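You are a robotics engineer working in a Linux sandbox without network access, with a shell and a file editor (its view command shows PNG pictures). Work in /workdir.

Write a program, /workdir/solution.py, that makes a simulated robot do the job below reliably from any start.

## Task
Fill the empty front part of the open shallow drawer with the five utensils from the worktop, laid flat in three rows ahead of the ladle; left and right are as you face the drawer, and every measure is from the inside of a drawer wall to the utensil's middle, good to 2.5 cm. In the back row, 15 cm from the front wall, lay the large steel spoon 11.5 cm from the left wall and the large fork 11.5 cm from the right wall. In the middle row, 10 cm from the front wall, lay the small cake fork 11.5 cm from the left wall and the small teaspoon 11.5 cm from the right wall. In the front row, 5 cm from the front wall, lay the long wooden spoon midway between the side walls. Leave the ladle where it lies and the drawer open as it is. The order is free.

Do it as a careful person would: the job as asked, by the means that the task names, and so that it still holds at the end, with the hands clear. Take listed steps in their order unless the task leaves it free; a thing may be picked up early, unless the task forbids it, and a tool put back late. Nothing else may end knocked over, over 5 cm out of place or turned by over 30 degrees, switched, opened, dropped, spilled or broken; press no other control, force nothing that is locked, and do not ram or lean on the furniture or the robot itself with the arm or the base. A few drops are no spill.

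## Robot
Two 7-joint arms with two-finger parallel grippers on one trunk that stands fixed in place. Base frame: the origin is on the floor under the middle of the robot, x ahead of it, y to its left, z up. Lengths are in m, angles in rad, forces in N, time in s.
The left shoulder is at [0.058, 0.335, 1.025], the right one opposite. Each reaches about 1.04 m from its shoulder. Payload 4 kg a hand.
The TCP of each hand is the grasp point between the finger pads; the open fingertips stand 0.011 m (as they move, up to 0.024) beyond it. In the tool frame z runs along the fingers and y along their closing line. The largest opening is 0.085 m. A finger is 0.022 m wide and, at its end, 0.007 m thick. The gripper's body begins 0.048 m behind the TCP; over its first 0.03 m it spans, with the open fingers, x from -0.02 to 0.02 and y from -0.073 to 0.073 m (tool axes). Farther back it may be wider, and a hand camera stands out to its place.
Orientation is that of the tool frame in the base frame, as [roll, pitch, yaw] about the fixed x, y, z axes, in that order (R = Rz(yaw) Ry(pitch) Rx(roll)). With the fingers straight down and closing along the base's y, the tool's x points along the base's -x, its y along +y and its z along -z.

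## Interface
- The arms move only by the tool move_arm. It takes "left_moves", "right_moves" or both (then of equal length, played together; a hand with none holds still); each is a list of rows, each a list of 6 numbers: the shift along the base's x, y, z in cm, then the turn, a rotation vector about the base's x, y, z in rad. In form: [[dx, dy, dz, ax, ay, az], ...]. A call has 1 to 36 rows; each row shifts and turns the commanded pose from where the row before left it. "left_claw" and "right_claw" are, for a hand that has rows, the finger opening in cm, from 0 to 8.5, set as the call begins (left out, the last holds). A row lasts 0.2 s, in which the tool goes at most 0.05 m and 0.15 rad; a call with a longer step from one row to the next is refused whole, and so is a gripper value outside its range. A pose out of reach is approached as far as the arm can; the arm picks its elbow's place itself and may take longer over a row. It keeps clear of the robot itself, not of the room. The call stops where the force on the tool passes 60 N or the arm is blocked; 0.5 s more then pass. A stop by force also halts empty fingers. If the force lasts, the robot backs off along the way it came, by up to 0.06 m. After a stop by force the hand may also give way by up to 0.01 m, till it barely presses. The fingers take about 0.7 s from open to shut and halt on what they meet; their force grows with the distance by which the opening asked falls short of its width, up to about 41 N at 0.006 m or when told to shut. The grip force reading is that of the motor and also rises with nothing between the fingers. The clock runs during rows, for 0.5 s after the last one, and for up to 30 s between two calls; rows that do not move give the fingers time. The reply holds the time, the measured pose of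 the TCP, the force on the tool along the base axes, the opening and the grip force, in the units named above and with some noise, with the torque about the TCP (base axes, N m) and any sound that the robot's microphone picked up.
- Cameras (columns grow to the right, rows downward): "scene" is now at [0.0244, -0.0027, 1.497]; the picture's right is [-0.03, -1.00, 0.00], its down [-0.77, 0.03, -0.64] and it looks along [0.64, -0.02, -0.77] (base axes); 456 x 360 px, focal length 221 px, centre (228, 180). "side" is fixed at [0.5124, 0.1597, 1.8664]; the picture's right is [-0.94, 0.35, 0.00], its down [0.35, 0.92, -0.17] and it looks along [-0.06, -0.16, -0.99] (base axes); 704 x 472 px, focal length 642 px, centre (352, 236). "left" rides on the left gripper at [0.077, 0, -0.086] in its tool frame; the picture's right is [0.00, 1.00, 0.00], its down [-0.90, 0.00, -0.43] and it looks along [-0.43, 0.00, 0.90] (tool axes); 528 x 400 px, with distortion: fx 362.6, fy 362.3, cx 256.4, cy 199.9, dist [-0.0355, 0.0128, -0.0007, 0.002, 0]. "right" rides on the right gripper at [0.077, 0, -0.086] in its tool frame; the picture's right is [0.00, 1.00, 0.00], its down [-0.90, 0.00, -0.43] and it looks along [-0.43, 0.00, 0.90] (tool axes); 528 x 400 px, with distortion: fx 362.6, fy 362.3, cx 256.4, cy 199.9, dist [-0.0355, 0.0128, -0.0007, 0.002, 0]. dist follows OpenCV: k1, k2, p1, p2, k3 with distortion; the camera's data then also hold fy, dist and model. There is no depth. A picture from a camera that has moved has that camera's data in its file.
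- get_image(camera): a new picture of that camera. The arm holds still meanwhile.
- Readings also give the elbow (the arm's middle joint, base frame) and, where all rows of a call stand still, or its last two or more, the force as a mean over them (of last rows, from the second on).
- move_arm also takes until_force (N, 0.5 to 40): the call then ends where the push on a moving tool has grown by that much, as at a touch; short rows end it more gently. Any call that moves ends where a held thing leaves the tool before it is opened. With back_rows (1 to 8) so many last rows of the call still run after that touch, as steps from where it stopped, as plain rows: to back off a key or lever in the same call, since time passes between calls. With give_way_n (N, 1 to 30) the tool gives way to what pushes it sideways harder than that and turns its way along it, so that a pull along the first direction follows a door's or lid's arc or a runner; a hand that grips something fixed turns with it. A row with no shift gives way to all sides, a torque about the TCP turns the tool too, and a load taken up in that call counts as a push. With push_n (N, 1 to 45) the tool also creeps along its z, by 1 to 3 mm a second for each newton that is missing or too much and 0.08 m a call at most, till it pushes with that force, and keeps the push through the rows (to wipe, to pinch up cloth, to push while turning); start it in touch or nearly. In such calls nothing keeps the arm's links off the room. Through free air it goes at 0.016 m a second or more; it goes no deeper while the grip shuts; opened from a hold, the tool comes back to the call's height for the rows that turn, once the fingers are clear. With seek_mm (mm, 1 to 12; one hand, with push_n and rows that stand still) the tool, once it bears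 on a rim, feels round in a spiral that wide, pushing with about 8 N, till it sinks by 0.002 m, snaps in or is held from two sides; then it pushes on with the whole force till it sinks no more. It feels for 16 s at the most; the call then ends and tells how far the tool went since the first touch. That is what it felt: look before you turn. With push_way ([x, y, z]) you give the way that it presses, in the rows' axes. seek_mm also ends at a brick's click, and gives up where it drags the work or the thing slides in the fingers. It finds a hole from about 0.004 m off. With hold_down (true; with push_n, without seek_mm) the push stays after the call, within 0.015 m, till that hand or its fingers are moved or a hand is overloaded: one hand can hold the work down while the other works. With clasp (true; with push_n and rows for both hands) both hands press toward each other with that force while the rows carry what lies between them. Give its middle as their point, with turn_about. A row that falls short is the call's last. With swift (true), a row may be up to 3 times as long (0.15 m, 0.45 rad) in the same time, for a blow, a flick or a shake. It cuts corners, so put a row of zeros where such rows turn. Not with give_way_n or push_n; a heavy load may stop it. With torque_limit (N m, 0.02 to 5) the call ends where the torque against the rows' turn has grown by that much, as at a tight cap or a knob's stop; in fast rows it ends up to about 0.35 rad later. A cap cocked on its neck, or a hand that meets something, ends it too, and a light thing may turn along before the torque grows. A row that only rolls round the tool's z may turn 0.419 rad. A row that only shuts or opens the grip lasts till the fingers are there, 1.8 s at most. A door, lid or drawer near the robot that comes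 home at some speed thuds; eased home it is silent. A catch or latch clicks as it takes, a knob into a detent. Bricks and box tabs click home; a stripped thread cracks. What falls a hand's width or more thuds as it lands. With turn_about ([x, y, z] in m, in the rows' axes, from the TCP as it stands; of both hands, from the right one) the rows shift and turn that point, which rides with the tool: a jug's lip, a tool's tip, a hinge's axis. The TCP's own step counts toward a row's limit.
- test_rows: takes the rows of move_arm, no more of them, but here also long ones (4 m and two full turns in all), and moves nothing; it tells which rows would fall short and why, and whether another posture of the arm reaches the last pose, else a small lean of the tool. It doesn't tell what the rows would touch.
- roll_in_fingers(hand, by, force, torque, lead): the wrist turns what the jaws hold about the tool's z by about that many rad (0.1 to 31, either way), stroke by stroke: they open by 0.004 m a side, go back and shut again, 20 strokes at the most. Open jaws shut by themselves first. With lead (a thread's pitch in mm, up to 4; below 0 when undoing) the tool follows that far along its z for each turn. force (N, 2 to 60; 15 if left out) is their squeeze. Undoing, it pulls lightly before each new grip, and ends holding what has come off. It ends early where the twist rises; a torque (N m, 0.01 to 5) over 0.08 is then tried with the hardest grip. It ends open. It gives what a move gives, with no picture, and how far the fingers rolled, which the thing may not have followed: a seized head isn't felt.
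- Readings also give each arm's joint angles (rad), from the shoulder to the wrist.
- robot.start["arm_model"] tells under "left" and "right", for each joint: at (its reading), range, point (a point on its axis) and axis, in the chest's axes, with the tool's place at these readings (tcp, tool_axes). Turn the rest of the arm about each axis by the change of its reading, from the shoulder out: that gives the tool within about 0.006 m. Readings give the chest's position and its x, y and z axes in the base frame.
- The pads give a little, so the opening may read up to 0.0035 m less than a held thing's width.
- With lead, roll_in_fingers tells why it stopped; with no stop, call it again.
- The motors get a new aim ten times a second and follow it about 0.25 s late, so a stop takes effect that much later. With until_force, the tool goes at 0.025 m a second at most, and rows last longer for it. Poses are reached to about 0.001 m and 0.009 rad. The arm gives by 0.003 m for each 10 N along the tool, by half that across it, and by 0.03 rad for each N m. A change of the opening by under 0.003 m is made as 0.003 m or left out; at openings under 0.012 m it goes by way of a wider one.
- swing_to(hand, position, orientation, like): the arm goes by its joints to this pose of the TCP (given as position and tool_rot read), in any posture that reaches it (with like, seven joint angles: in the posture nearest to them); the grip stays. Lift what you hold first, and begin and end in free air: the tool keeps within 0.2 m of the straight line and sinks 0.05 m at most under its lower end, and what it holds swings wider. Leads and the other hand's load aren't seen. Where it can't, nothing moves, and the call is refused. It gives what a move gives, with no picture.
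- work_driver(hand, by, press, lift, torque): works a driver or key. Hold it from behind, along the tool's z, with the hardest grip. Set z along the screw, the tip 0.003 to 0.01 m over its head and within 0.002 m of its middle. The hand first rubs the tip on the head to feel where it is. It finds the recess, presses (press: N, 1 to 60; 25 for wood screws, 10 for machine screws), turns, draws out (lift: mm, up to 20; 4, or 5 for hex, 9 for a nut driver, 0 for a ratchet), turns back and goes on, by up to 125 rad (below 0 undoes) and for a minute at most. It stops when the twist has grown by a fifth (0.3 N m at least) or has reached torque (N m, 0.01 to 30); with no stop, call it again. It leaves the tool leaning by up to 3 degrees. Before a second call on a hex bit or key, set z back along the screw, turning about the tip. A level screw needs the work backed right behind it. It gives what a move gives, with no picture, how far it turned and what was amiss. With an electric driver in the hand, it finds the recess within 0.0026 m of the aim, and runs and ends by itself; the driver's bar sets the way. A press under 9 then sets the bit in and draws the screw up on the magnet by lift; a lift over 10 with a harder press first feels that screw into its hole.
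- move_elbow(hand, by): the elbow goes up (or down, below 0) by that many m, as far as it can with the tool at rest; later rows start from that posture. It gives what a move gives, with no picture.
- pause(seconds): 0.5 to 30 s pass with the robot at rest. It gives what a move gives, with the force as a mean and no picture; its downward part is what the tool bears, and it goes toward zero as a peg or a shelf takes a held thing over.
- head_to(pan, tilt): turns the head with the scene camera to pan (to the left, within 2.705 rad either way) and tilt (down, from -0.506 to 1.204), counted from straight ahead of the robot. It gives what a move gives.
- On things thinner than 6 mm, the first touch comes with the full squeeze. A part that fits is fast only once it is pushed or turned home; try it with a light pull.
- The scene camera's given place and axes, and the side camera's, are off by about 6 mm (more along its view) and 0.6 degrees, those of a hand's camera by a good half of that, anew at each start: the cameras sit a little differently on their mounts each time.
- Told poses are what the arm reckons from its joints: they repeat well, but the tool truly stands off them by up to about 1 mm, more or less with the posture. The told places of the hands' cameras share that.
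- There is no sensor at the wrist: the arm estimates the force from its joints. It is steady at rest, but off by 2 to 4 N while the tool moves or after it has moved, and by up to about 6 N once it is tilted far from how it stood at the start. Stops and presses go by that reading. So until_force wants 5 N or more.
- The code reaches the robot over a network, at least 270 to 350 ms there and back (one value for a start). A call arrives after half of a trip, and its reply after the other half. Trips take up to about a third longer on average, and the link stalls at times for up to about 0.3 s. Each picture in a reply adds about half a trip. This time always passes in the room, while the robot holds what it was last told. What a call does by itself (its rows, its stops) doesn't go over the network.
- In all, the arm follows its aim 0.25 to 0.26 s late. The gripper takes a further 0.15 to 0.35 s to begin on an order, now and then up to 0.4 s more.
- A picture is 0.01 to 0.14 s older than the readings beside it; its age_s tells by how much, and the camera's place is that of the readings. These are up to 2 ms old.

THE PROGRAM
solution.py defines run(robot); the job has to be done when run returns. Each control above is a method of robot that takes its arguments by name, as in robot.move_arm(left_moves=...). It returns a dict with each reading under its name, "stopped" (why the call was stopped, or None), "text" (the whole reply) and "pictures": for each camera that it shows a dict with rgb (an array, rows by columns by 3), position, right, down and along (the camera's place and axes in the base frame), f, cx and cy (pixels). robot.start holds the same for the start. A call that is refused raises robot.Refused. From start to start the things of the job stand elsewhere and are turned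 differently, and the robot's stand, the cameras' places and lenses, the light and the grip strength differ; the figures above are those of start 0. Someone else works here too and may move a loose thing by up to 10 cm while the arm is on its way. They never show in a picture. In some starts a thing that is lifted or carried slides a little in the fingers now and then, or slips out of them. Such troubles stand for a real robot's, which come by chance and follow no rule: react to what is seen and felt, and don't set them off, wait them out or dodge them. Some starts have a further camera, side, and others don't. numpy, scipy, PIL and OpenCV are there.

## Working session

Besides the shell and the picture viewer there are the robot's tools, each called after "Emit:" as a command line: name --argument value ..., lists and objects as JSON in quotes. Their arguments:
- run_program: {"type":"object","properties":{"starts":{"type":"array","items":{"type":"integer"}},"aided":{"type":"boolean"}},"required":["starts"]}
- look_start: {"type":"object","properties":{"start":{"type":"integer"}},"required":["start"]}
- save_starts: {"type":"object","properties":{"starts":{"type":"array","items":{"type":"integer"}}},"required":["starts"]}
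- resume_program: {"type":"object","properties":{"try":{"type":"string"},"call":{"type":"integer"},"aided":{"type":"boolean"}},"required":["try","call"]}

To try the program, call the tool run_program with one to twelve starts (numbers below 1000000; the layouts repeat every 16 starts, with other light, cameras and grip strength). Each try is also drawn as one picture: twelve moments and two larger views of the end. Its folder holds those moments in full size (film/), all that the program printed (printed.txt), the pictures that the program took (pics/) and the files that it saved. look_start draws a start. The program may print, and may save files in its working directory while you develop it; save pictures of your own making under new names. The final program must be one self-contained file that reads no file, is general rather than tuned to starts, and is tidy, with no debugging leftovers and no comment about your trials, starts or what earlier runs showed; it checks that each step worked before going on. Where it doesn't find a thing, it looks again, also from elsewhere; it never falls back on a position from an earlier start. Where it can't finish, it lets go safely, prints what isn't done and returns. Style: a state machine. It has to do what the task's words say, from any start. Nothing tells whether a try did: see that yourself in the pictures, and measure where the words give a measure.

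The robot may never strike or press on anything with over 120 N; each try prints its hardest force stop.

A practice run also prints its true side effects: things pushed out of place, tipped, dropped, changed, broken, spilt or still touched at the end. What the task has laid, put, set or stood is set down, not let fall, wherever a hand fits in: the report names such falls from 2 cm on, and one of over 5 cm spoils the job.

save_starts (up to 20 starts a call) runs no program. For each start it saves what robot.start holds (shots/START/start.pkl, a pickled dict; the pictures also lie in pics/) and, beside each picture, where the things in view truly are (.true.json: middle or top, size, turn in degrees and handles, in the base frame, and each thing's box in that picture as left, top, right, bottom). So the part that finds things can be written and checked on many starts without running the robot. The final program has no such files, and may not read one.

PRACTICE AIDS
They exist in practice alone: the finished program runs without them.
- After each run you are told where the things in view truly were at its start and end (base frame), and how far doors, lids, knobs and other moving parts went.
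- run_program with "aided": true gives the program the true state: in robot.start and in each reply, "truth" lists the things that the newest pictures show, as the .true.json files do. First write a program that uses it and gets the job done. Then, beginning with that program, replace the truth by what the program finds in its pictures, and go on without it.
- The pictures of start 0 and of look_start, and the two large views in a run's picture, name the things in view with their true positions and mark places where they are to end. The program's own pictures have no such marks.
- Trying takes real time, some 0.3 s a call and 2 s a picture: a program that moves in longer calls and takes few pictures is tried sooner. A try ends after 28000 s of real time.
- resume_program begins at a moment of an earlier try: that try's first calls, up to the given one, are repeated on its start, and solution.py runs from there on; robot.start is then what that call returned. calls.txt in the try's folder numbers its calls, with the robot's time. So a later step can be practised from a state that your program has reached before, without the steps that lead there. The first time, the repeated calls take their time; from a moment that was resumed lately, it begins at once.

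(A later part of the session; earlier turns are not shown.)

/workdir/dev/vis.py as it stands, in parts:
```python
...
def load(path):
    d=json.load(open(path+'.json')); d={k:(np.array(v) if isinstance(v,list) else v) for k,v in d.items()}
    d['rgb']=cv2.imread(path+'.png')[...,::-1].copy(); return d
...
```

Emit:
run_program --starts '[200,201,202,203,204,205,206,207]' --aided false

```text
start 200: the program ran to its end; ended at 312 s after 153 calls; force stops 0; side effects: none; picture: runs/022_start200/film.png
truly, at the start (base frame, m): spoon middle [0.569, 0.092, 0.905], turned -90.0 degrees; pan unit drawer top [0.493, -0.048, 0.764], turned -90.0 degrees; fork middle [0.612, 0.155, 0.905], turned -90.0 degrees; cake fork middle [0.581, -0.145, 0.905], turned -90.0 degrees; teaspoon middle [0.63, -0.17, 0.905], turned -90.0 degrees; wooden spoon middle [0.683, -0.056, 0.908], turned -90.0 degrees; utensil drawer middle [0.45, -0.048, 0.784], slid to 0.26 (shut 0.0, open 0.384); ladle middle [0.493, -0.013, 0.801], turned -90.0 degrees; dishwasher power button middle [0.494, -0.353, 0.818], slid to -0.0 (shut 0.0, open 0.004)
truly, at the end (base frame, m): spoon middle [0.408, 0.063, 0.769], turned -91.0 degrees; pan unit drawer top [0.493, -0.048, 0.764], turned -90.0 degrees; fork middle [0.405, -0.161, 0.769], turned -90.0 degrees; cake fork middle [0.358, 0.06, 0.769], turned -91.0 degrees; teaspoon middle [0.357, -0.162, 0.769], turned -92.0 degrees; wooden spoon middle [0.308, -0.046, 0.772], turned -91.0 degrees; cooker oven dial middle [0.122, 0.532, 0.842], turned to -0.0 degrees (shut 0.0, open 260.0); dishwasher dial middle [0.485, -0.452, 0.818], turned to 0.0 degrees (shut 0.0, open 120.0); cooker front right knob middle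 [0.007, 0.532, 0.842], turned to 180.0 degrees (shut 180.0, open 0.0)
truly, parts that move: utensil drawer slides from 0 (shut) to 384 (open) mm: 260 at the start, 260 to 260 on the way, 260 at the end; dishwasher power button slides from 0 (shut) to 4 (open) mm: -0 at the start, -0 to -0 on the way, -0 at the end; cooker oven dial turns from 0 (shut) to 260 (open) degrees: -0 at the start, -0 to -0 on the way, -0 at the end; cooker front right knob turns from 180 (shut) to 0 (open) degrees: 180 at the start, 180 to 180 on the way, 180 at the end; dishwasher dial turns from 0 (shut) to 120 (open) degrees: 0 at the start, 0 to 0 on the way, 0 at the end; foil drawer slides from 0 (shut) to 384 (open) mm: 0 at the start, 0 to 0 on the way, 0 at the end
The teaspoon is not where it was seen.
All five utensils are laid.

start 201: the program ran to its end; ended at 285 s after 134 calls; force stops 0; side effects: none; picture: runs/022_start201/film.png
truly, at the start (base frame, m): spoon middle [0.513, 0.224, 0.905], turned -90.0 degrees; pan unit drawer top [0.443, 0.001, 0.764], turned -90.0 degrees; fork middle [0.561, 0.261, 0.905], turned -90.0 degrees; cake fork middle [0.508, -0.095, 0.905], turned -90.0 degrees; teaspoon middle [0.581, -0.049, 0.905], turned -90.0 degrees; wooden spoon middle [0.648, -0.019, 0.908], turned -90.0 degrees; dishwasher power button middle [0.444, -0.303, 0.818], slid to -0.0 (shut 0.0, open 0.004); ladle middle [0.443, 0.06, 0.801], turned -90.0 degrees; utensil drawer middle [0.4, 0.001, 0.784], slid to 0.26 (shut 0.0, open 0.384); dishwasher dial middle [0.435, -0.402, 0.818], turned to 0.0 degrees (shut 0.0, open 120.0); kitchen roll middle [0.85, -0.03, 1.026], turned -90.0 degrees
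truly, at the end (base frame, m): spoon middle [0.357, 0.112, 0.769], turned -91.0 degrees; pan unit drawer top [0.443, 0.001, 0.764], turned -90.0 degrees; fork middle [0.359, -0.111, 0.769], turned -89.0 degrees; cake fork middle [0.305, 0.111, 0.769], turned -93.0 degrees; teaspoon middle [0.305, -0.112, 0.769], turned -90.0 degrees; wooden spoon middle [0.255, 0.001, 0.772], turned -90.0 degrees; dishwasher dial middle [0.435, -0.402, 0.818], turned to 0.0 degrees (shut 0.0, open 120.0)
truly, parts that move: dishwasher power button slides from 0 (shut) to 4 (open) mm: -0 at the start, -0 to -0 on the way, -0 at the end; utensil drawer slides from 0 (shut) to 384 (open) mm: 260 at the start, 260 to 260 on the way, 260 at the end; dishwasher dial turns from 0 (shut) to 120 (open) degrees: 0 at the start, 0 to 0 on the way, 0 at the end; foil drawer slides from 0 (shut) to 384 (open) mm: 0 at the start, 0 to 0 on the way, 0 at the end
The fork is not where it was seen.
SET_DOWN: the utensil slipped out of the fingers
RECOVER: stopped in row 3 (left hand): the held thing left the tool; the commanded pose is now the measured one
SET_DOWN: the utensil slipped out of the fingers
RECOVER: stopped in row 2 (right hand): the held thing left the tool; the commanded pose is now the measured one
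CARRY: the utensil slipped out of the fingers
All five utensils are laid.

start 202: the program ran to its end; ended at 280 s after 133 calls; force stops 0; side effects: none; picture: runs/022_start202/film.png
truly, at the start (base frame, m): spoon middle [0.587, 0.12, 0.905], turned -90.0 degrees; pan unit drawer top [0.543, 0.001, 0.764], turned -90.0 degrees; fork middle [0.673, 0.094, 0.905], turned -90.0 degrees; cake fork middle [0.602, -0.164, 0.905], turned -90.0 degrees; teaspoon middle [0.671, -0.176, 0.905], turned -90.0 degrees; wooden spoon middle [0.748, -0.053, 0.908], turned -90.0 degrees; dishwasher power button middle [0.544, -0.303, 0.818], slid to -0.0 (shut 0.0, open 0.004); utensil drawer middle [0.5, 0.001, 0.784], slid to 0.26 (shut 0.0, open 0.384); dishwasher dial middle [0.535, -0.402, 0.818], turned to 0.0 degrees (shut 0.0, open 120.0)
truly, at the end (base frame, m): spoon middle [0.457, 0.113, 0.769], turned -90.0 degrees; pan unit drawer top [0.543, 0.001, 0.764], turned -90.0 degrees; fork middle [0.458, -0.109, 0.769], turned -90.0 degrees; cake fork middle [0.408, 0.114, 0.769], turned -90.0 degrees; teaspoon middle [0.407, -0.111, 0.769], turned -90.0 degrees; wooden spoon middle [0.358, 0.004, 0.772], turned -90.0 degrees; cooker oven dial middle [0.172, 0.582, 0.842], turned to 0.0 degrees (shut 0.0, open 260.0); dishwasher dial middle [0.535, -0.402, 0.818], turned to 0.0 degrees (shut 0.0, open 120.0)
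truly, parts that move: dishwasher power button slides from 0 (shut) to 4 (open) mm: -0 at the start, -0 to -0 on the way, -0 at the end; utensil drawer slides from 0 (shut) to 384 (open) mm: 260 at the start, 259.9 to 260 on the way, 259.9 at the end; dishwasher dial turns from 0 (shut) to 120 (open) degrees: 0 at the start, 0 to 0 on the way, 0 at the end; cooker oven dial turns from 0 (shut) to 260 (open) degrees: 0 at the start, 0 to 0 on the way, 0 at the end; foil drawer slides from 0 (shut) to 384 (open) mm: 0 at the start, 0 to 0 on the way, 0 at the end
All five utensils are laid.

start 203: the program ran to its end; ended at 273 s after 132 calls; force stops 0; side effects: none; picture: runs/022_start203/film.png
truly, at the start (base frame, m): spoon middle [0.533, 0.105, 0.905], turned -90.0 degrees; pan unit drawer top [0.493, 0.002, 0.764], turned -90.0 degrees; fork middle [0.634, 0.12, 0.905], turned -90.0 degrees; cake fork middle [0.55, -0.12, 0.905], turned -90.0 degrees; teaspoon middle [0.63, -0.12, 0.905], turned -90.0 degrees; wooden spoon middle [0.684, -0.072, 0.908], turned -90.0 degrees; dishwasher power button middle [0.494, -0.303, 0.818], slid to -0.0 (shut 0.0, open 0.004); ladle middle [0.493, 0.037, 0.801], turned -90.0 degrees; utensil drawer middle [0.45, 0.002, 0.784], slid to 0.26 (shut 0.0, open 0.384); dishwasher dial middle [0.485, -0.402, 0.818], turned to 0.0 degrees (shut 0.0, open 120.0)
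truly, at the end (base frame, m): spoon middle [0.406, 0.112, 0.769], turned -90.0 degrees; pan unit drawer top [0.493, 0.002, 0.764], turned -90.0 degrees; fork middle [0.407, -0.11, 0.769], turned -90.0 degrees; cake fork middle [0.358, 0.11, 0.769], turned -90.0 degrees; teaspoon middle [0.359, -0.113, 0.769], turned -91.0 degrees; wooden spoon middle [0.308, 0.002, 0.772], turned -90.0 degrees; cooker oven dial middle [0.122, 0.582, 0.842], turned to -0.0 degrees (shut 0.0, open 260.0); dishwasher dial middle [0.485, -0.402, 0.818], turned to 0.0 degrees (shut 0.0, open 120.0); dishwasher power button middle [0.494, -0.303, 0.818], slid to -0.0 (shut 0.0, open 0.004)
truly, parts that move: dishwasher power button slides from 0 (shut) to 4 (open) mm: -0 at the start, -0 to -0 on the way, -0 at the end; utensil drawer slides from 0 (shut) to 384 (open) mm: 260 at the start, 260 to 260 on the way, 260 at the end; dishwasher dial turns from 0 (shut) to 120 (open) degrees: 0 at the start, 0 to 0 on the way, 0 at the end; cooker oven dial turns from 0 (shut) to 260 (open) degrees: -0 at the start, -0 to -0 on the way, -0 at the end; cooker front right knob turns from 180 (shut) to 0 (open) degrees: 180 at the start, 180 to 180 on the way, 180 at the end; foil drawer slides from 0 (shut) to 384 (open) mm: 0 at the start, 0 to 0 on the way, 0 at the end
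All five utensils are laid.

start 204: the program ran to its end; ended at 318 s after 155 calls; force stops 0; side effects: none; picture: runs/022_start204/film.png
truly, at the start (base frame, m): spoon middle [0.514, 0.23, 0.905], turned -90.0 degrees; pan unit drawer top [0.443, 0.001, 0.764], turned -90.0 degrees; fork middle [0.584, 0.198, 0.905], turned -90.0 degrees; cake fork middle [0.5, -0.12, 0.905], turned -90.0 degrees; teaspoon middle [0.596, -0.169, 0.905], turned -90.0 degrees; wooden spoon middle [0.674, -0.02, 0.908], turned -90.0 degrees; dishwasher power button middle [0.444, -0.303, 0.818], slid to -0.0 (shut 0.0, open 0.004); dishwasher dial middle [0.435, -0.402, 0.818], turned to 0.0 degrees (shut 0.0, open 120.0); utensil drawer middle [0.4, 0.001, 0.784], slid to 0.26 (shut 0.0, open 0.384)
truly, at the end (base frame, m): spoon middle [0.357, 0.113, 0.768], turned 91.0 degrees; pan unit drawer top [0.445, 0.001, 0.764], turned -90.0 degrees; fork middle [0.357, -0.11, 0.769], turned -91.0 degrees; cake fork middle [0.307, 0.11, 0.769], turned -90.0 degrees; teaspoon middle [0.306, -0.113, 0.769], turned -90.0 degrees; wooden spoon middle [0.258, 0.002, 0.772], turned -90.0 degrees; dishwasher dial middle [0.435, -0.402, 0.818], turned to 0.0 degrees (shut 0.0, open 120.0); cooker front right knob middle [-0.043, 0.582, 0.842], turned to 180.0 degrees (shut 180.0, open 0.0)
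truly, parts that move: dishwasher power button slides from 0 (shut) to 4 (open) mm: -0 at the start, -0 to -0 on the way, -0 at the end; dishwasher dial turns from 0 (shut) to 120 (open) degrees: 0 at the start, 0 to 0 on the way, 0 at the end; utensil drawer slides from 0 (shut) to 384 (open) mm: 260 at the start, 258.4 to 260 on the way, 258.4 at the end; cooker front right knob turns from 180 (shut) to 0 (open) degrees: 180 at the start, 180 to 180 on the way, 180 at the end; foil drawer slides from 0 (shut) to 384 (open) mm: 0 at the start, 0 to 0 on the way, 0 at the end
CARRY: the utensil slipped out of the fingers
The fork is not where it was seen.
All five utensils are laid.

start 205: the program ran to its end; ended at 279 s after 134 calls; force stops 0; side effects: none; picture: runs/022_start205/film.png
truly, at the start (base frame, m): spoon middle [0.567, 0.178, 0.905], turned -90.0 degrees; pan unit drawer top [0.493, 0.051, 0.764], turned -90.0 degrees; fork middle [0.649, 0.233, 0.905], turned -90.0 degrees; cake fork middle [0.578, -0.157, 0.905], turned -90.0 degrees; teaspoon middle [0.635, -0.106, 0.905], turned -90.0 degrees; wooden spoon middle [0.726, -0.034, 0.908], turned -90.0 degrees; dishwasher power button middle [0.494, -0.253, 0.818], slid to -0.0 (shut 0.0, open 0.004); dishwasher dial middle [0.485, -0.352, 0.818], turned to 0.0 degrees (shut 0.0, open 120.0); ladle middle [0.493, 0.111, 0.801], turned -90.0 degrees; utensil drawer middle [0.45, 0.051, 0.784], slid to 0.26 (shut 0.0, open 0.384)
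truly, at the end (base frame, m): spoon middle [0.407, 0.164, 0.769], turned -90.0 degrees; pan unit drawer top [0.493, 0.051, 0.764], turned -90.0 degrees; fork middle [0.409, -0.06, 0.769], turned -90.0 degrees; cake fork middle [0.359, 0.162, 0.769], turned -90.0 degrees; teaspoon middle [0.36, -0.061, 0.769], turned -91.0 degrees; wooden spoon middle [0.31, 0.052, 0.772], turned -90.0 degrees; cooker oven dial middle [0.122, 0.632, 0.842], turned to -0.0 degrees (shut 0.0, open 260.0); dishwasher dial middle [0.485, -0.352, 0.818], turned to 0.0 degrees (shut 0.0, open 120.0); cooker front right knob middle [0.007, 0.632, 0.842], turned to 180.0 degrees (shut 180.0, open 0.0)
truly, parts that move: dishwasher power button slides from 0 (shut) to 4 (open) mm: -0 at the start, -0 to -0 on the way, -0 at the end; dishwasher dial turns from 0 (shut) to 120 (open) degrees: 0 at the start, 0 to 0 on the way, 0 at the end; utensil drawer slides from 0 (shut) to 384 (open) mm: 260 at the start, 260 to 260 on the way, 260 at the end; cooker oven dial turns from 0 (shut) to 260 (open) degrees: -0 at the start, -0 to -0 on the way, -0 at the end; cooker front right knob turns from 180 (shut) to 0 (open) degrees: 180 at the start, 180 to 180 on the way, 180 at the end; foil drawer slides from 0 (shut) to 384 (open) mm: 0 at the start, 0 to 0 on the way, 0 at the end
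All five utensils are laid.

start 206: the program ran to its end; ended at 279 s after 130 calls; force stops 0; side effects: none; picture: runs/022_start206/film.png
truly, at the start (base frame, m): spoon middle [0.486, 0.217, 0.905], turned -90.0 degrees; pan unit drawer top [0.443, -0.049, 0.764], turned -90.0 degrees; fork middle [0.561, 0.179, 0.905], turned -90.0 degrees; cake fork middle [0.474, -0.148, 0.905], turned -90.0 degrees; teaspoon middle [0.566, -0.195, 0.905], turned -90.0 degrees; wooden spoon middle [0.647, -0.09, 0.908], turned -90.0 degrees; dishwasher power button middle [0.444, -0.353, 0.818], slid to -0.0 (shut 0.0, open 0.004); ladle middle [0.443, -0.01, 0.801], turned -90.0 degrees; utensil drawer middle [0.4, -0.049, 0.784], slid to 0.26 (shut 0.0, open 0.384); dishwasher dial middle [0.435, -0.452, 0.818], turned to 0.0 degrees (shut 0.0, open 120.0)
truly, at the end (base frame, m): spoon middle [0.358, 0.064, 0.769], turned -91.0 degrees; pan unit drawer top [0.443, -0.049, 0.764], turned -90.0 degrees; fork middle [0.359, -0.157, 0.769], turned -89.0 degrees; cake fork middle [0.306, 0.061, 0.769], turned -90.0 degrees; teaspoon middle [0.307, -0.161, 0.769], turned -90.0 degrees; wooden spoon middle [0.256, -0.05, 0.772], turned -90.0 degrees; dishwasher dial middle [0.435, -0.452, 0.818], turned to 0.0 degrees (shut 0.0, open 120.0); cooker oven dial middle [0.072, 0.532, 0.842], turned to -0.0 degrees (shut 0.0, open 260.0); cooker front right knob middle [-0.043, 0.532, 0.842], turned to 180.0 degrees (shut 180.0, open 0.0)
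truly, parts that move: dishwasher power button slides from 0 (shut) to 4 (open) mm: -0 at the start, -0 to -0 on the way, -0 at the end; utensil drawer slides from 0 (shut) to 384 (open) mm: 260 at the start, 259.9 to 260 on the way, 259.9 at the end; dishwasher dial turns from 0 (shut) to 120 (open) degrees: 0 at the start, 0 to 0 on the way, 0 at the end; cooker oven dial turns from 0 (shut) to 260 (open) degrees: -0 at the start, -0 to -0 on the way, -0 at the end; cooker front right knob turns from 180 (shut) to 0 (open) degrees: 180 at the start, 180 to 180 on the way, 180 at the end; foil drawer slides from 0 (shut) to 384 (open) mm: 0 at the start, 0 to 0 on the way, 0 at the end
SET_DOWN: the utensil slipped out of the fingers
All five utensils are laid.

start 207: the program ran to its end; ended at 279 s after 133 calls; force stops 0; side effects: none; picture: runs/022_start207/film.png
truly, at the start (base frame, m): spoon middle [0.583, 0.194, 0.905], turned -90.0 degrees; pan unit drawer top [0.543, 0.052, 0.764], turned -90.0 degrees; fork middle [0.666, 0.254, 0.905], turned -90.0 degrees; cake fork middle [0.6, -0.07, 0.905], turned -90.0 degrees; teaspoon middle [0.664, -0.116, 0.905], turned -90.0 degrees; wooden spoon middle [0.733, -0.028, 0.908], turned -90.0 degrees; dishwasher power button middle [0.544, -0.253, 0.818], slid to -0.0 (shut 0.0, open 0.004); ladle middle [0.543, -0.028, 0.801], turned -90.0 degrees; utensil drawer middle [0.5, 0.052, 0.784], slid to 0.26 (shut 0.0, open 0.384)
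truly, at the end (base frame, m): spoon middle [0.458, 0.162, 0.769], turned -90.0 degrees; pan unit drawer top [0.543, 0.052, 0.764], turned -90.0 degrees; fork middle [0.458, -0.061, 0.769], turned -90.0 degrees; cake fork middle [0.408, 0.162, 0.769], turned -90.0 degrees; teaspoon middle [0.409, -0.061, 0.769], turned -90.0 degrees; wooden spoon middle [0.358, 0.054, 0.772], turned -90.0 degrees; cooker oven dial middle [0.172, 0.632, 0.842], turned to -0.0 degrees (shut 0.0, open 260.0); cooker front right knob middle [0.057, 0.632, 0.842], turned to 180.0 degrees (shut 180.0, open 0.0); dishwasher dial middle [0.535, -0.352, 0.818], turned to 0.0 degrees (shut 0.0, open 120.0)
truly, parts that move: dishwasher power button slides from 0 (shut) to 4 (open) mm: -0 at the start, -0 to -0 on the way, -0 at the end; utensil drawer slides from 0 (shut) to 384 (open) mm: 260 at the start, 259.9 to 260 on the way, 259.9 at the end; cooker oven dial turns from 0 (shut) to 260 (open) degrees: -0 at the start, -0 to -0 on the way, -0 at the end; cooker front right knob turns from 180 (shut) to 0 (open) degrees: 180 at the start, 180 to 180 on the way, 180 at the end; dishwasher dial turns from 0 (shut) to 120 (open) degrees: 0 at the start, 0 to 0 on the way, 0 at the end; foil drawer slides from 0 (shut) to 384 (open) mm: 0 at the start, 0 to 0 on the way, 0 at the end
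All five utensils are laid.
```

```bash
cd /workdir; python3 dev/summ.py 022; grep -v "pic \|near " runs/022_start204/notes.txt | cut -c1-170 | head -30; echo; grep -v "pic \|near " runs/022_start201/notes.txt | cut -c1-170
```

```text
022_start200 ok spoo ok fork ok cake nearNone S teas(380,-52,-89) SLIDE ok teas ok wood ok wood
022_start201 ok spoo nearNone slip R fork(356,350,-90) R fork? S fork(152,-111,-89) slip slip R cake(300,-94,-90) R cake? S cake(99,110,-93) ok teas slip R wood? S wood(301,-106,-91) ok wood
022_start202 ok spoo ok fork ok cake ok teas ok wood ok wood
022_start203 ok spoo ok fork ok cake ok teas ok wood ok wood
022_start204 slip R spoo? S spoo(82,-130,87) ok spoo nearNone ok fork ok cake ok teas ok wood ok wood
022_start205 ok spoo ok fork ok cake ok teas ok wood ok wood
022_start206 slip ok spoo slip R fork? S fork(153,-107,-89) ok cake ok teas ok wood ok wood
022_start207 ok spoo ok fork ok cake ok teas ok wood ok wood
  31.8 find_drawer: [0.2057, 0.0012, -0.0022, 0.766, 0.902, 0.2222]
  43.3 survey:
  56.8 approach:spoon
  63.8 grip:spoon left s=0.063 open=0.056 w=0.0375 pick=[-90.   0.   0.] place=[-90.   8.   0.] cost=-0.1 dz=1
   stop 68.5 stopped in row 14 (left hand): the held thing left the tool; the commanded pose is now the
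  68.5 carry:spoon w=0.0000
  72.0 recover:spoon [0.2057, 0.0012, -0.0022, 0.766, 0.902, 0.2219]
  80.6 search:spoon
  91.3 approach:spoon
  98.8 grip:spoon right s=0.063 open=0.056 w=0.0381 pick=[87.  0.  0.] place=[90. -8.  0.] cost=-0.4 dz=1
 102.8 carry:spoon w=0.0381
 110.3 set_down:spoon
 114.4 check:spoon
 128.5 approach:fork
 136.6 approach:fork
 143.5 grip:fork left s=0.045 open=0.042 w=0.0241 pick=[-93.   0.   0.] place=[-90.   8.   0.] cost=0.6 dz=-1
 149.8 carry:fork w=0.0241
 157.7 set_down:fork
 161.8 check:fork
 175.9 approach:cake fork
 182.1 grip:cake fork right s=0.047 open=0.036 w=0.0185 pick=[90.  0.  0.] place=[90.  0.  0.] cost=-0.4 dz=-1
 187.6 carry:cake fork w=0.0185
 195.5 set_down:cake fork
 199.2 check:cake fork
 208.7 approach:teaspoon
 215.3 grip:teaspoon right s=0.044 open=0.044 w=0.0255 pick=[90.  0.  0.] place=[90.  0.  0.] cost=-0.2 dz=-0
 221.4 carry:teaspoon w=0.0249
 229.5 set_down:teaspoon
 233.0 check:teaspoon
 242.0 approach:wooden spoon

  32.3 find_drawer: [0.2064, -0.0007, -0.0028, 0.7648, 0.9008, 0.2227]
  43.6 survey:
  57.8 approach:spoon
  65.1 grip:spoon left s=0.078 open=0.054 w=0.0372 pick=[-90.   0.   0.] place=[-90.   8.   0.] cost=0.9 dz=2
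  71.6 carry:spoon w=0.0372
  79.5 set_down:spoon
  83.7 check:spoon
  92.5 approach:fork
 100.5 approach:fork
 107.1 grip:fork left s=0.045 open=0.042 w=0.0240 pick=[-90.   0.   0.] place=[-90.   8.   0.] cost=0.5 dz=1
 114.6 carry:fork w=0.0240
 117.7 set_down:fork
   stop 119.0 stopped in row 3 (left hand): the held thing left the tool; the commanded pose is now the 
 119.0 recover:fork [0.2064, -0.0007, -0.0028, 0.7648, 0.9008, 0.2227]
 123.5 recover:fork [0.2067, -0.0007, -0.0028, 0.7648, 0.9008, 0.2233]
 132.4 search:fork
 140.6 approach:cake fork
 147.3 grip:cake fork right s=0.047 open=0.036 w=0.0185 pick=[89.  0.  0.] place=[90.  0.  0.] cost=-0.3 dz=1
 152.9 carry:cake fork w=0.0185
   stop 155.9 stopped in row 10 (right hand): the held thing left the tool; the commanded pose is now th
 155.9 set_down:cake fork
   stop 157.1 stopped in row 2 (right hand): the held thing left the tool; the commanded pose is now the
 157.1 recover:cake fork [0.2067, -0.0007, -0.0028, 0.7648, 0.9008, 0.2233]
 161.2 recover:cake fork [0.2057, -0.0007, -0.0028, 0.7648, 0.9008, 0.2227]
 170.0 search:cake fork
 183.5 approach:teaspoon
 190.2 grip:teaspoon right s=0.044 open=0.044 w=0.0255 pick=[90.  0.  0.] place=[90.  0.  0.] cost=-0.2 dz=2
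 195.9 carry:teaspoon w=0.0255
 203.7 set_down:teaspoon
 207.4 check:teaspoon
 216.8 approach:wooden spoon
 223.8 grip:wooden spoon right s=0.03 open=0.031 w=0.0112 pick=[90.  0.  0.] place=[90.  0.  0.] cost=-0.0 dz=0 STAGE
   stop 227.2 stopped in row 7 (right hand): the held thing left the tool; the commanded pose is now the
 227.2 carry:wooden spoon w=0.0000
 230.6 recover:wooden spoon [0.2057, -0.0007, -0.0028, 0.7648, 0.9008, 0.2227]
 234.7 search:wooden spoon
 242.9 approach:wooden spoon
 250.4 grip:wooden spoon right s=0.03 open=0.031 w=0.0115 pick=[89. 16.  0.] place=[90. 16.  0.] cost=2.9 dz=-3
 255.7 carry:wooden spoon w=0.0112
 263.8 set_down:wooden spoon
 268.0 check:wooden spoon
 278.8 inspect:wooden spoon [0.2064, -0.0007, -0.0028, 0.7648, 0.9008, 0.2227]
 285.0 finish:wooden spoon
```

View /workdir/runs/022_start204/film.png

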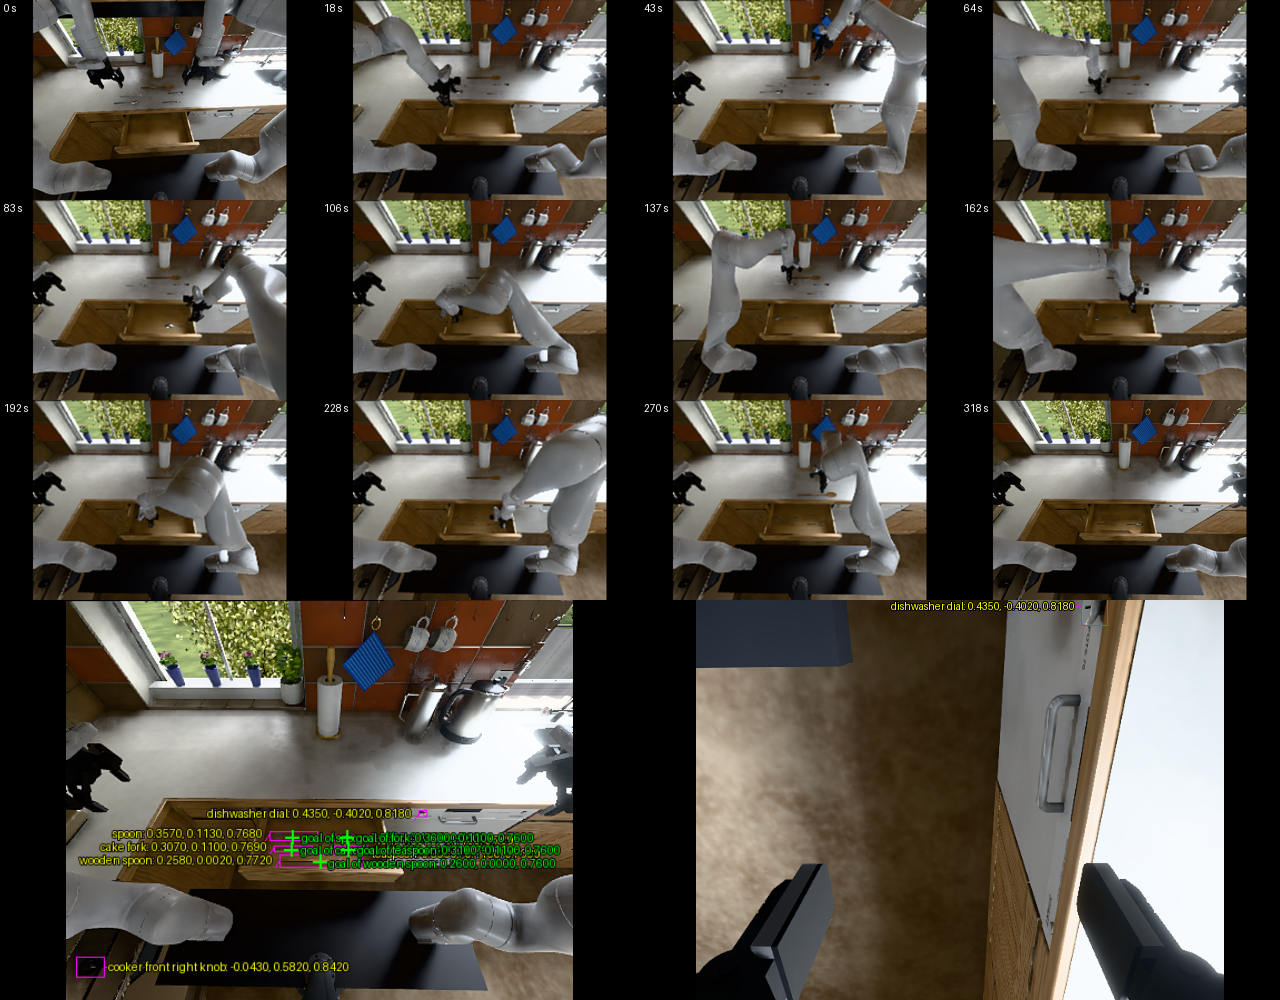

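```bash
cd /workdir; cat > dev/endpics.py <<'E'
import sys,pickle,glob,cv2,numpy as np
rows=[]
for r in sys.argv[1:]:
    L=pickle.load(open(glob.glob(f'/workdir/runs/{r}')[0]+'/log.pkl','rb'))
    ims=[cv2.imdecode(p['png'],1)[...,::-1] for tag,c,p,_ in L if tag.startswith('inspect')][-2:]
    ims=[np.clip(255*(i/255.)**0.7,0,255).astype(np.uint8) for i in ims]
    row=np.hstack(ims).copy(); cv2.putText(row,r,(5,20),0,0.6,(0,255,0),2); rows.append(row)
cv2.imwrite('/workdir/dev/a.png',np.vstack(rows))
E
python3 dev/endpics.py 022_start204 022_start201
```

```text
(no output)
```

View /workdir/dev/a.png

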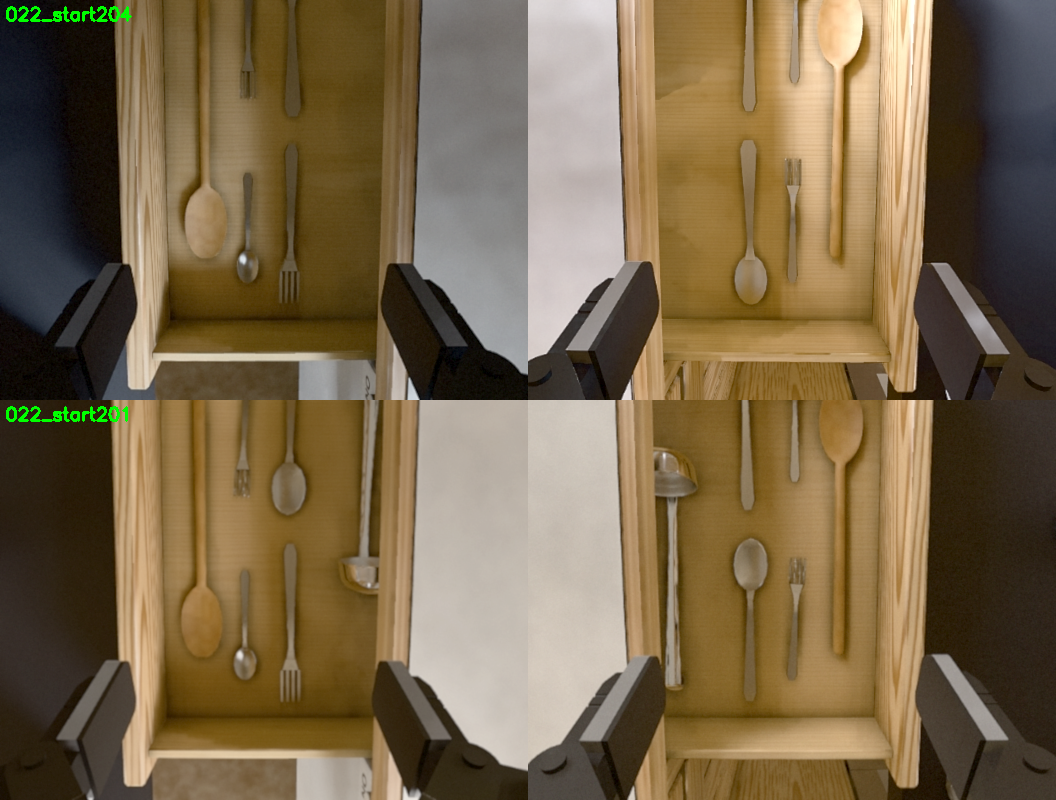

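```bash
cd /workdir; cat dev/trace.py; python3 dev/trace.py 022_start201 114 124; python3 dev/trace.py 022_start201 152 162; grep -n "stop" -A1 runs/022_start206/notes.txt | cut -c1-150
```

```text
import pickle,sys,numpy as np
T=pickle.load(open(f'/workdir/runs/{sys.argv[1]}/trace.pkl','rb')); a,b=map(float,sys.argv[2:4])
for tag,k,r in T:
    if a<=r['time']<=b:
        h='left' if 'left_moves' in k else 'right'
        print(r['time'],tag,h[0],len(k[h+'_moves']),'claw',k.get(h+'_claw') and round(k[h+'_claw'],2),'uf' if k.get('until_force') else '',r[h+'_position'],'F',r[h+'_contact_force'],'w',r[h+'_gripper_width'],r[h+'_grasp_force'],(r['stopped'] or '')[:int(sys.argv[4]) if len(sys.argv)>4 else 60])
114.6 carry:fork l 27 claw None  [0.3479, -0.1596, 0.8264] F [-0.4, 0.1, -0.9] w 0.024 23.9 
117.7 set_down:fork l 13 claw None uf [0.3535, -0.1604, 0.7932] F [-1.5, -0.7, 7.0] w 0.0 14.8 stopped in row 11 (left hand): the force on the tool changed
119.0 recover:fork l 7 claw None  [0.3455, -0.1584, 0.8376] F [-1.8, 0.2, 0.3] w 0.0 16.5 stopped in row 3 (left hand): the held thing left the tool; 
120.8 recover:fork l 5 claw None  [0.3256, -0.1584, 0.981] F [-1.9, -0.4, -0.4] w 0.0 16.0 
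123.5 recover:fork l 9 claw 8.5  [0.3162, 0.0856, 1.0771] F [-1.3, -1.0, -0.3] w 0.0853 0.1 
152.9 carry:cake fork r 18 claw None  [0.3068, 0.0647, 0.8236] F [-0.6, -1.6, -0.7] w 0.0185 23.8 
155.9 set_down:cake fork r 13 claw None uf [0.3071, 0.0646, 0.7908] F [-1.1, -1.1, 2.0] w 0.0 14.3 stopped in row 10 (right hand): the held thing left the tool
157.1 recover:cake fork r 7 claw None  [0.3078, 0.0651, 0.8235] F [0.1, -1.2, -0.8] w 0.0 19.3 stopped in row 2 (right hand): the held thing left the tool;
159.1 recover:cake fork r 6 claw None  [0.3068, 0.0647, 0.981] F [-0.4, -0.4, -1.1] w 0.0 19.1 
161.2 recover:cake fork r 6 claw 8.5  [0.3165, -0.0868, 1.0772] F [0.5, -0.1, -0.1] w 0.0853 0.1 
11:   stop 67.4 stopped in row 1 (left hand): the held thing left the tool; the commanded pose is now the 
12-  67.4 grip:spoon left s=0.063 open=0.056 w=0.0376 pick=[-90.   0.   0.] place=[-90.   8.   0.] cost=-0.1 dz=3
--
22:   stop 112.0 stopped in row 9 (left hand): the held thing left the tool; the commanded pose is now the 
23- 112.0 set_down:fork
```

```bash
cd /workdir; python3 - <<'E'
import pickle,glob
for r in sorted(glob.glob('runs/0*/trace.pkl')):
    try: T=pickle.load(open(r,'rb'))
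    except Exception: continue
    prev={}
    for i,(tag,k,x) in enumerate(T):
        h='left' if 'left_moves' in k else 'right'
        w=x[h+'_gripper_width']
        if tag.split(':')[0] in('carry','set_down') and w<0.004 and 'left the tool' not in (x['stopped'] or ''):
            nxt=[('left the tool' in (y['stopped'] or ''), y[h+'_position'][2]) for _,_,y in T[i+1:i+3]]
            print(r.split('/')[1],x['time'],tag,x[h+'_position'][2],w,nxt)
E
```

```text
020_start16 203.6 set_down:cake fork 0.7911 0.0 [(True, 0.8235), (False, 0.9793)]
022_start201 117.7 set_down:fork 0.7932 0.0 [(True, 0.8376), (False, 0.981)]
```

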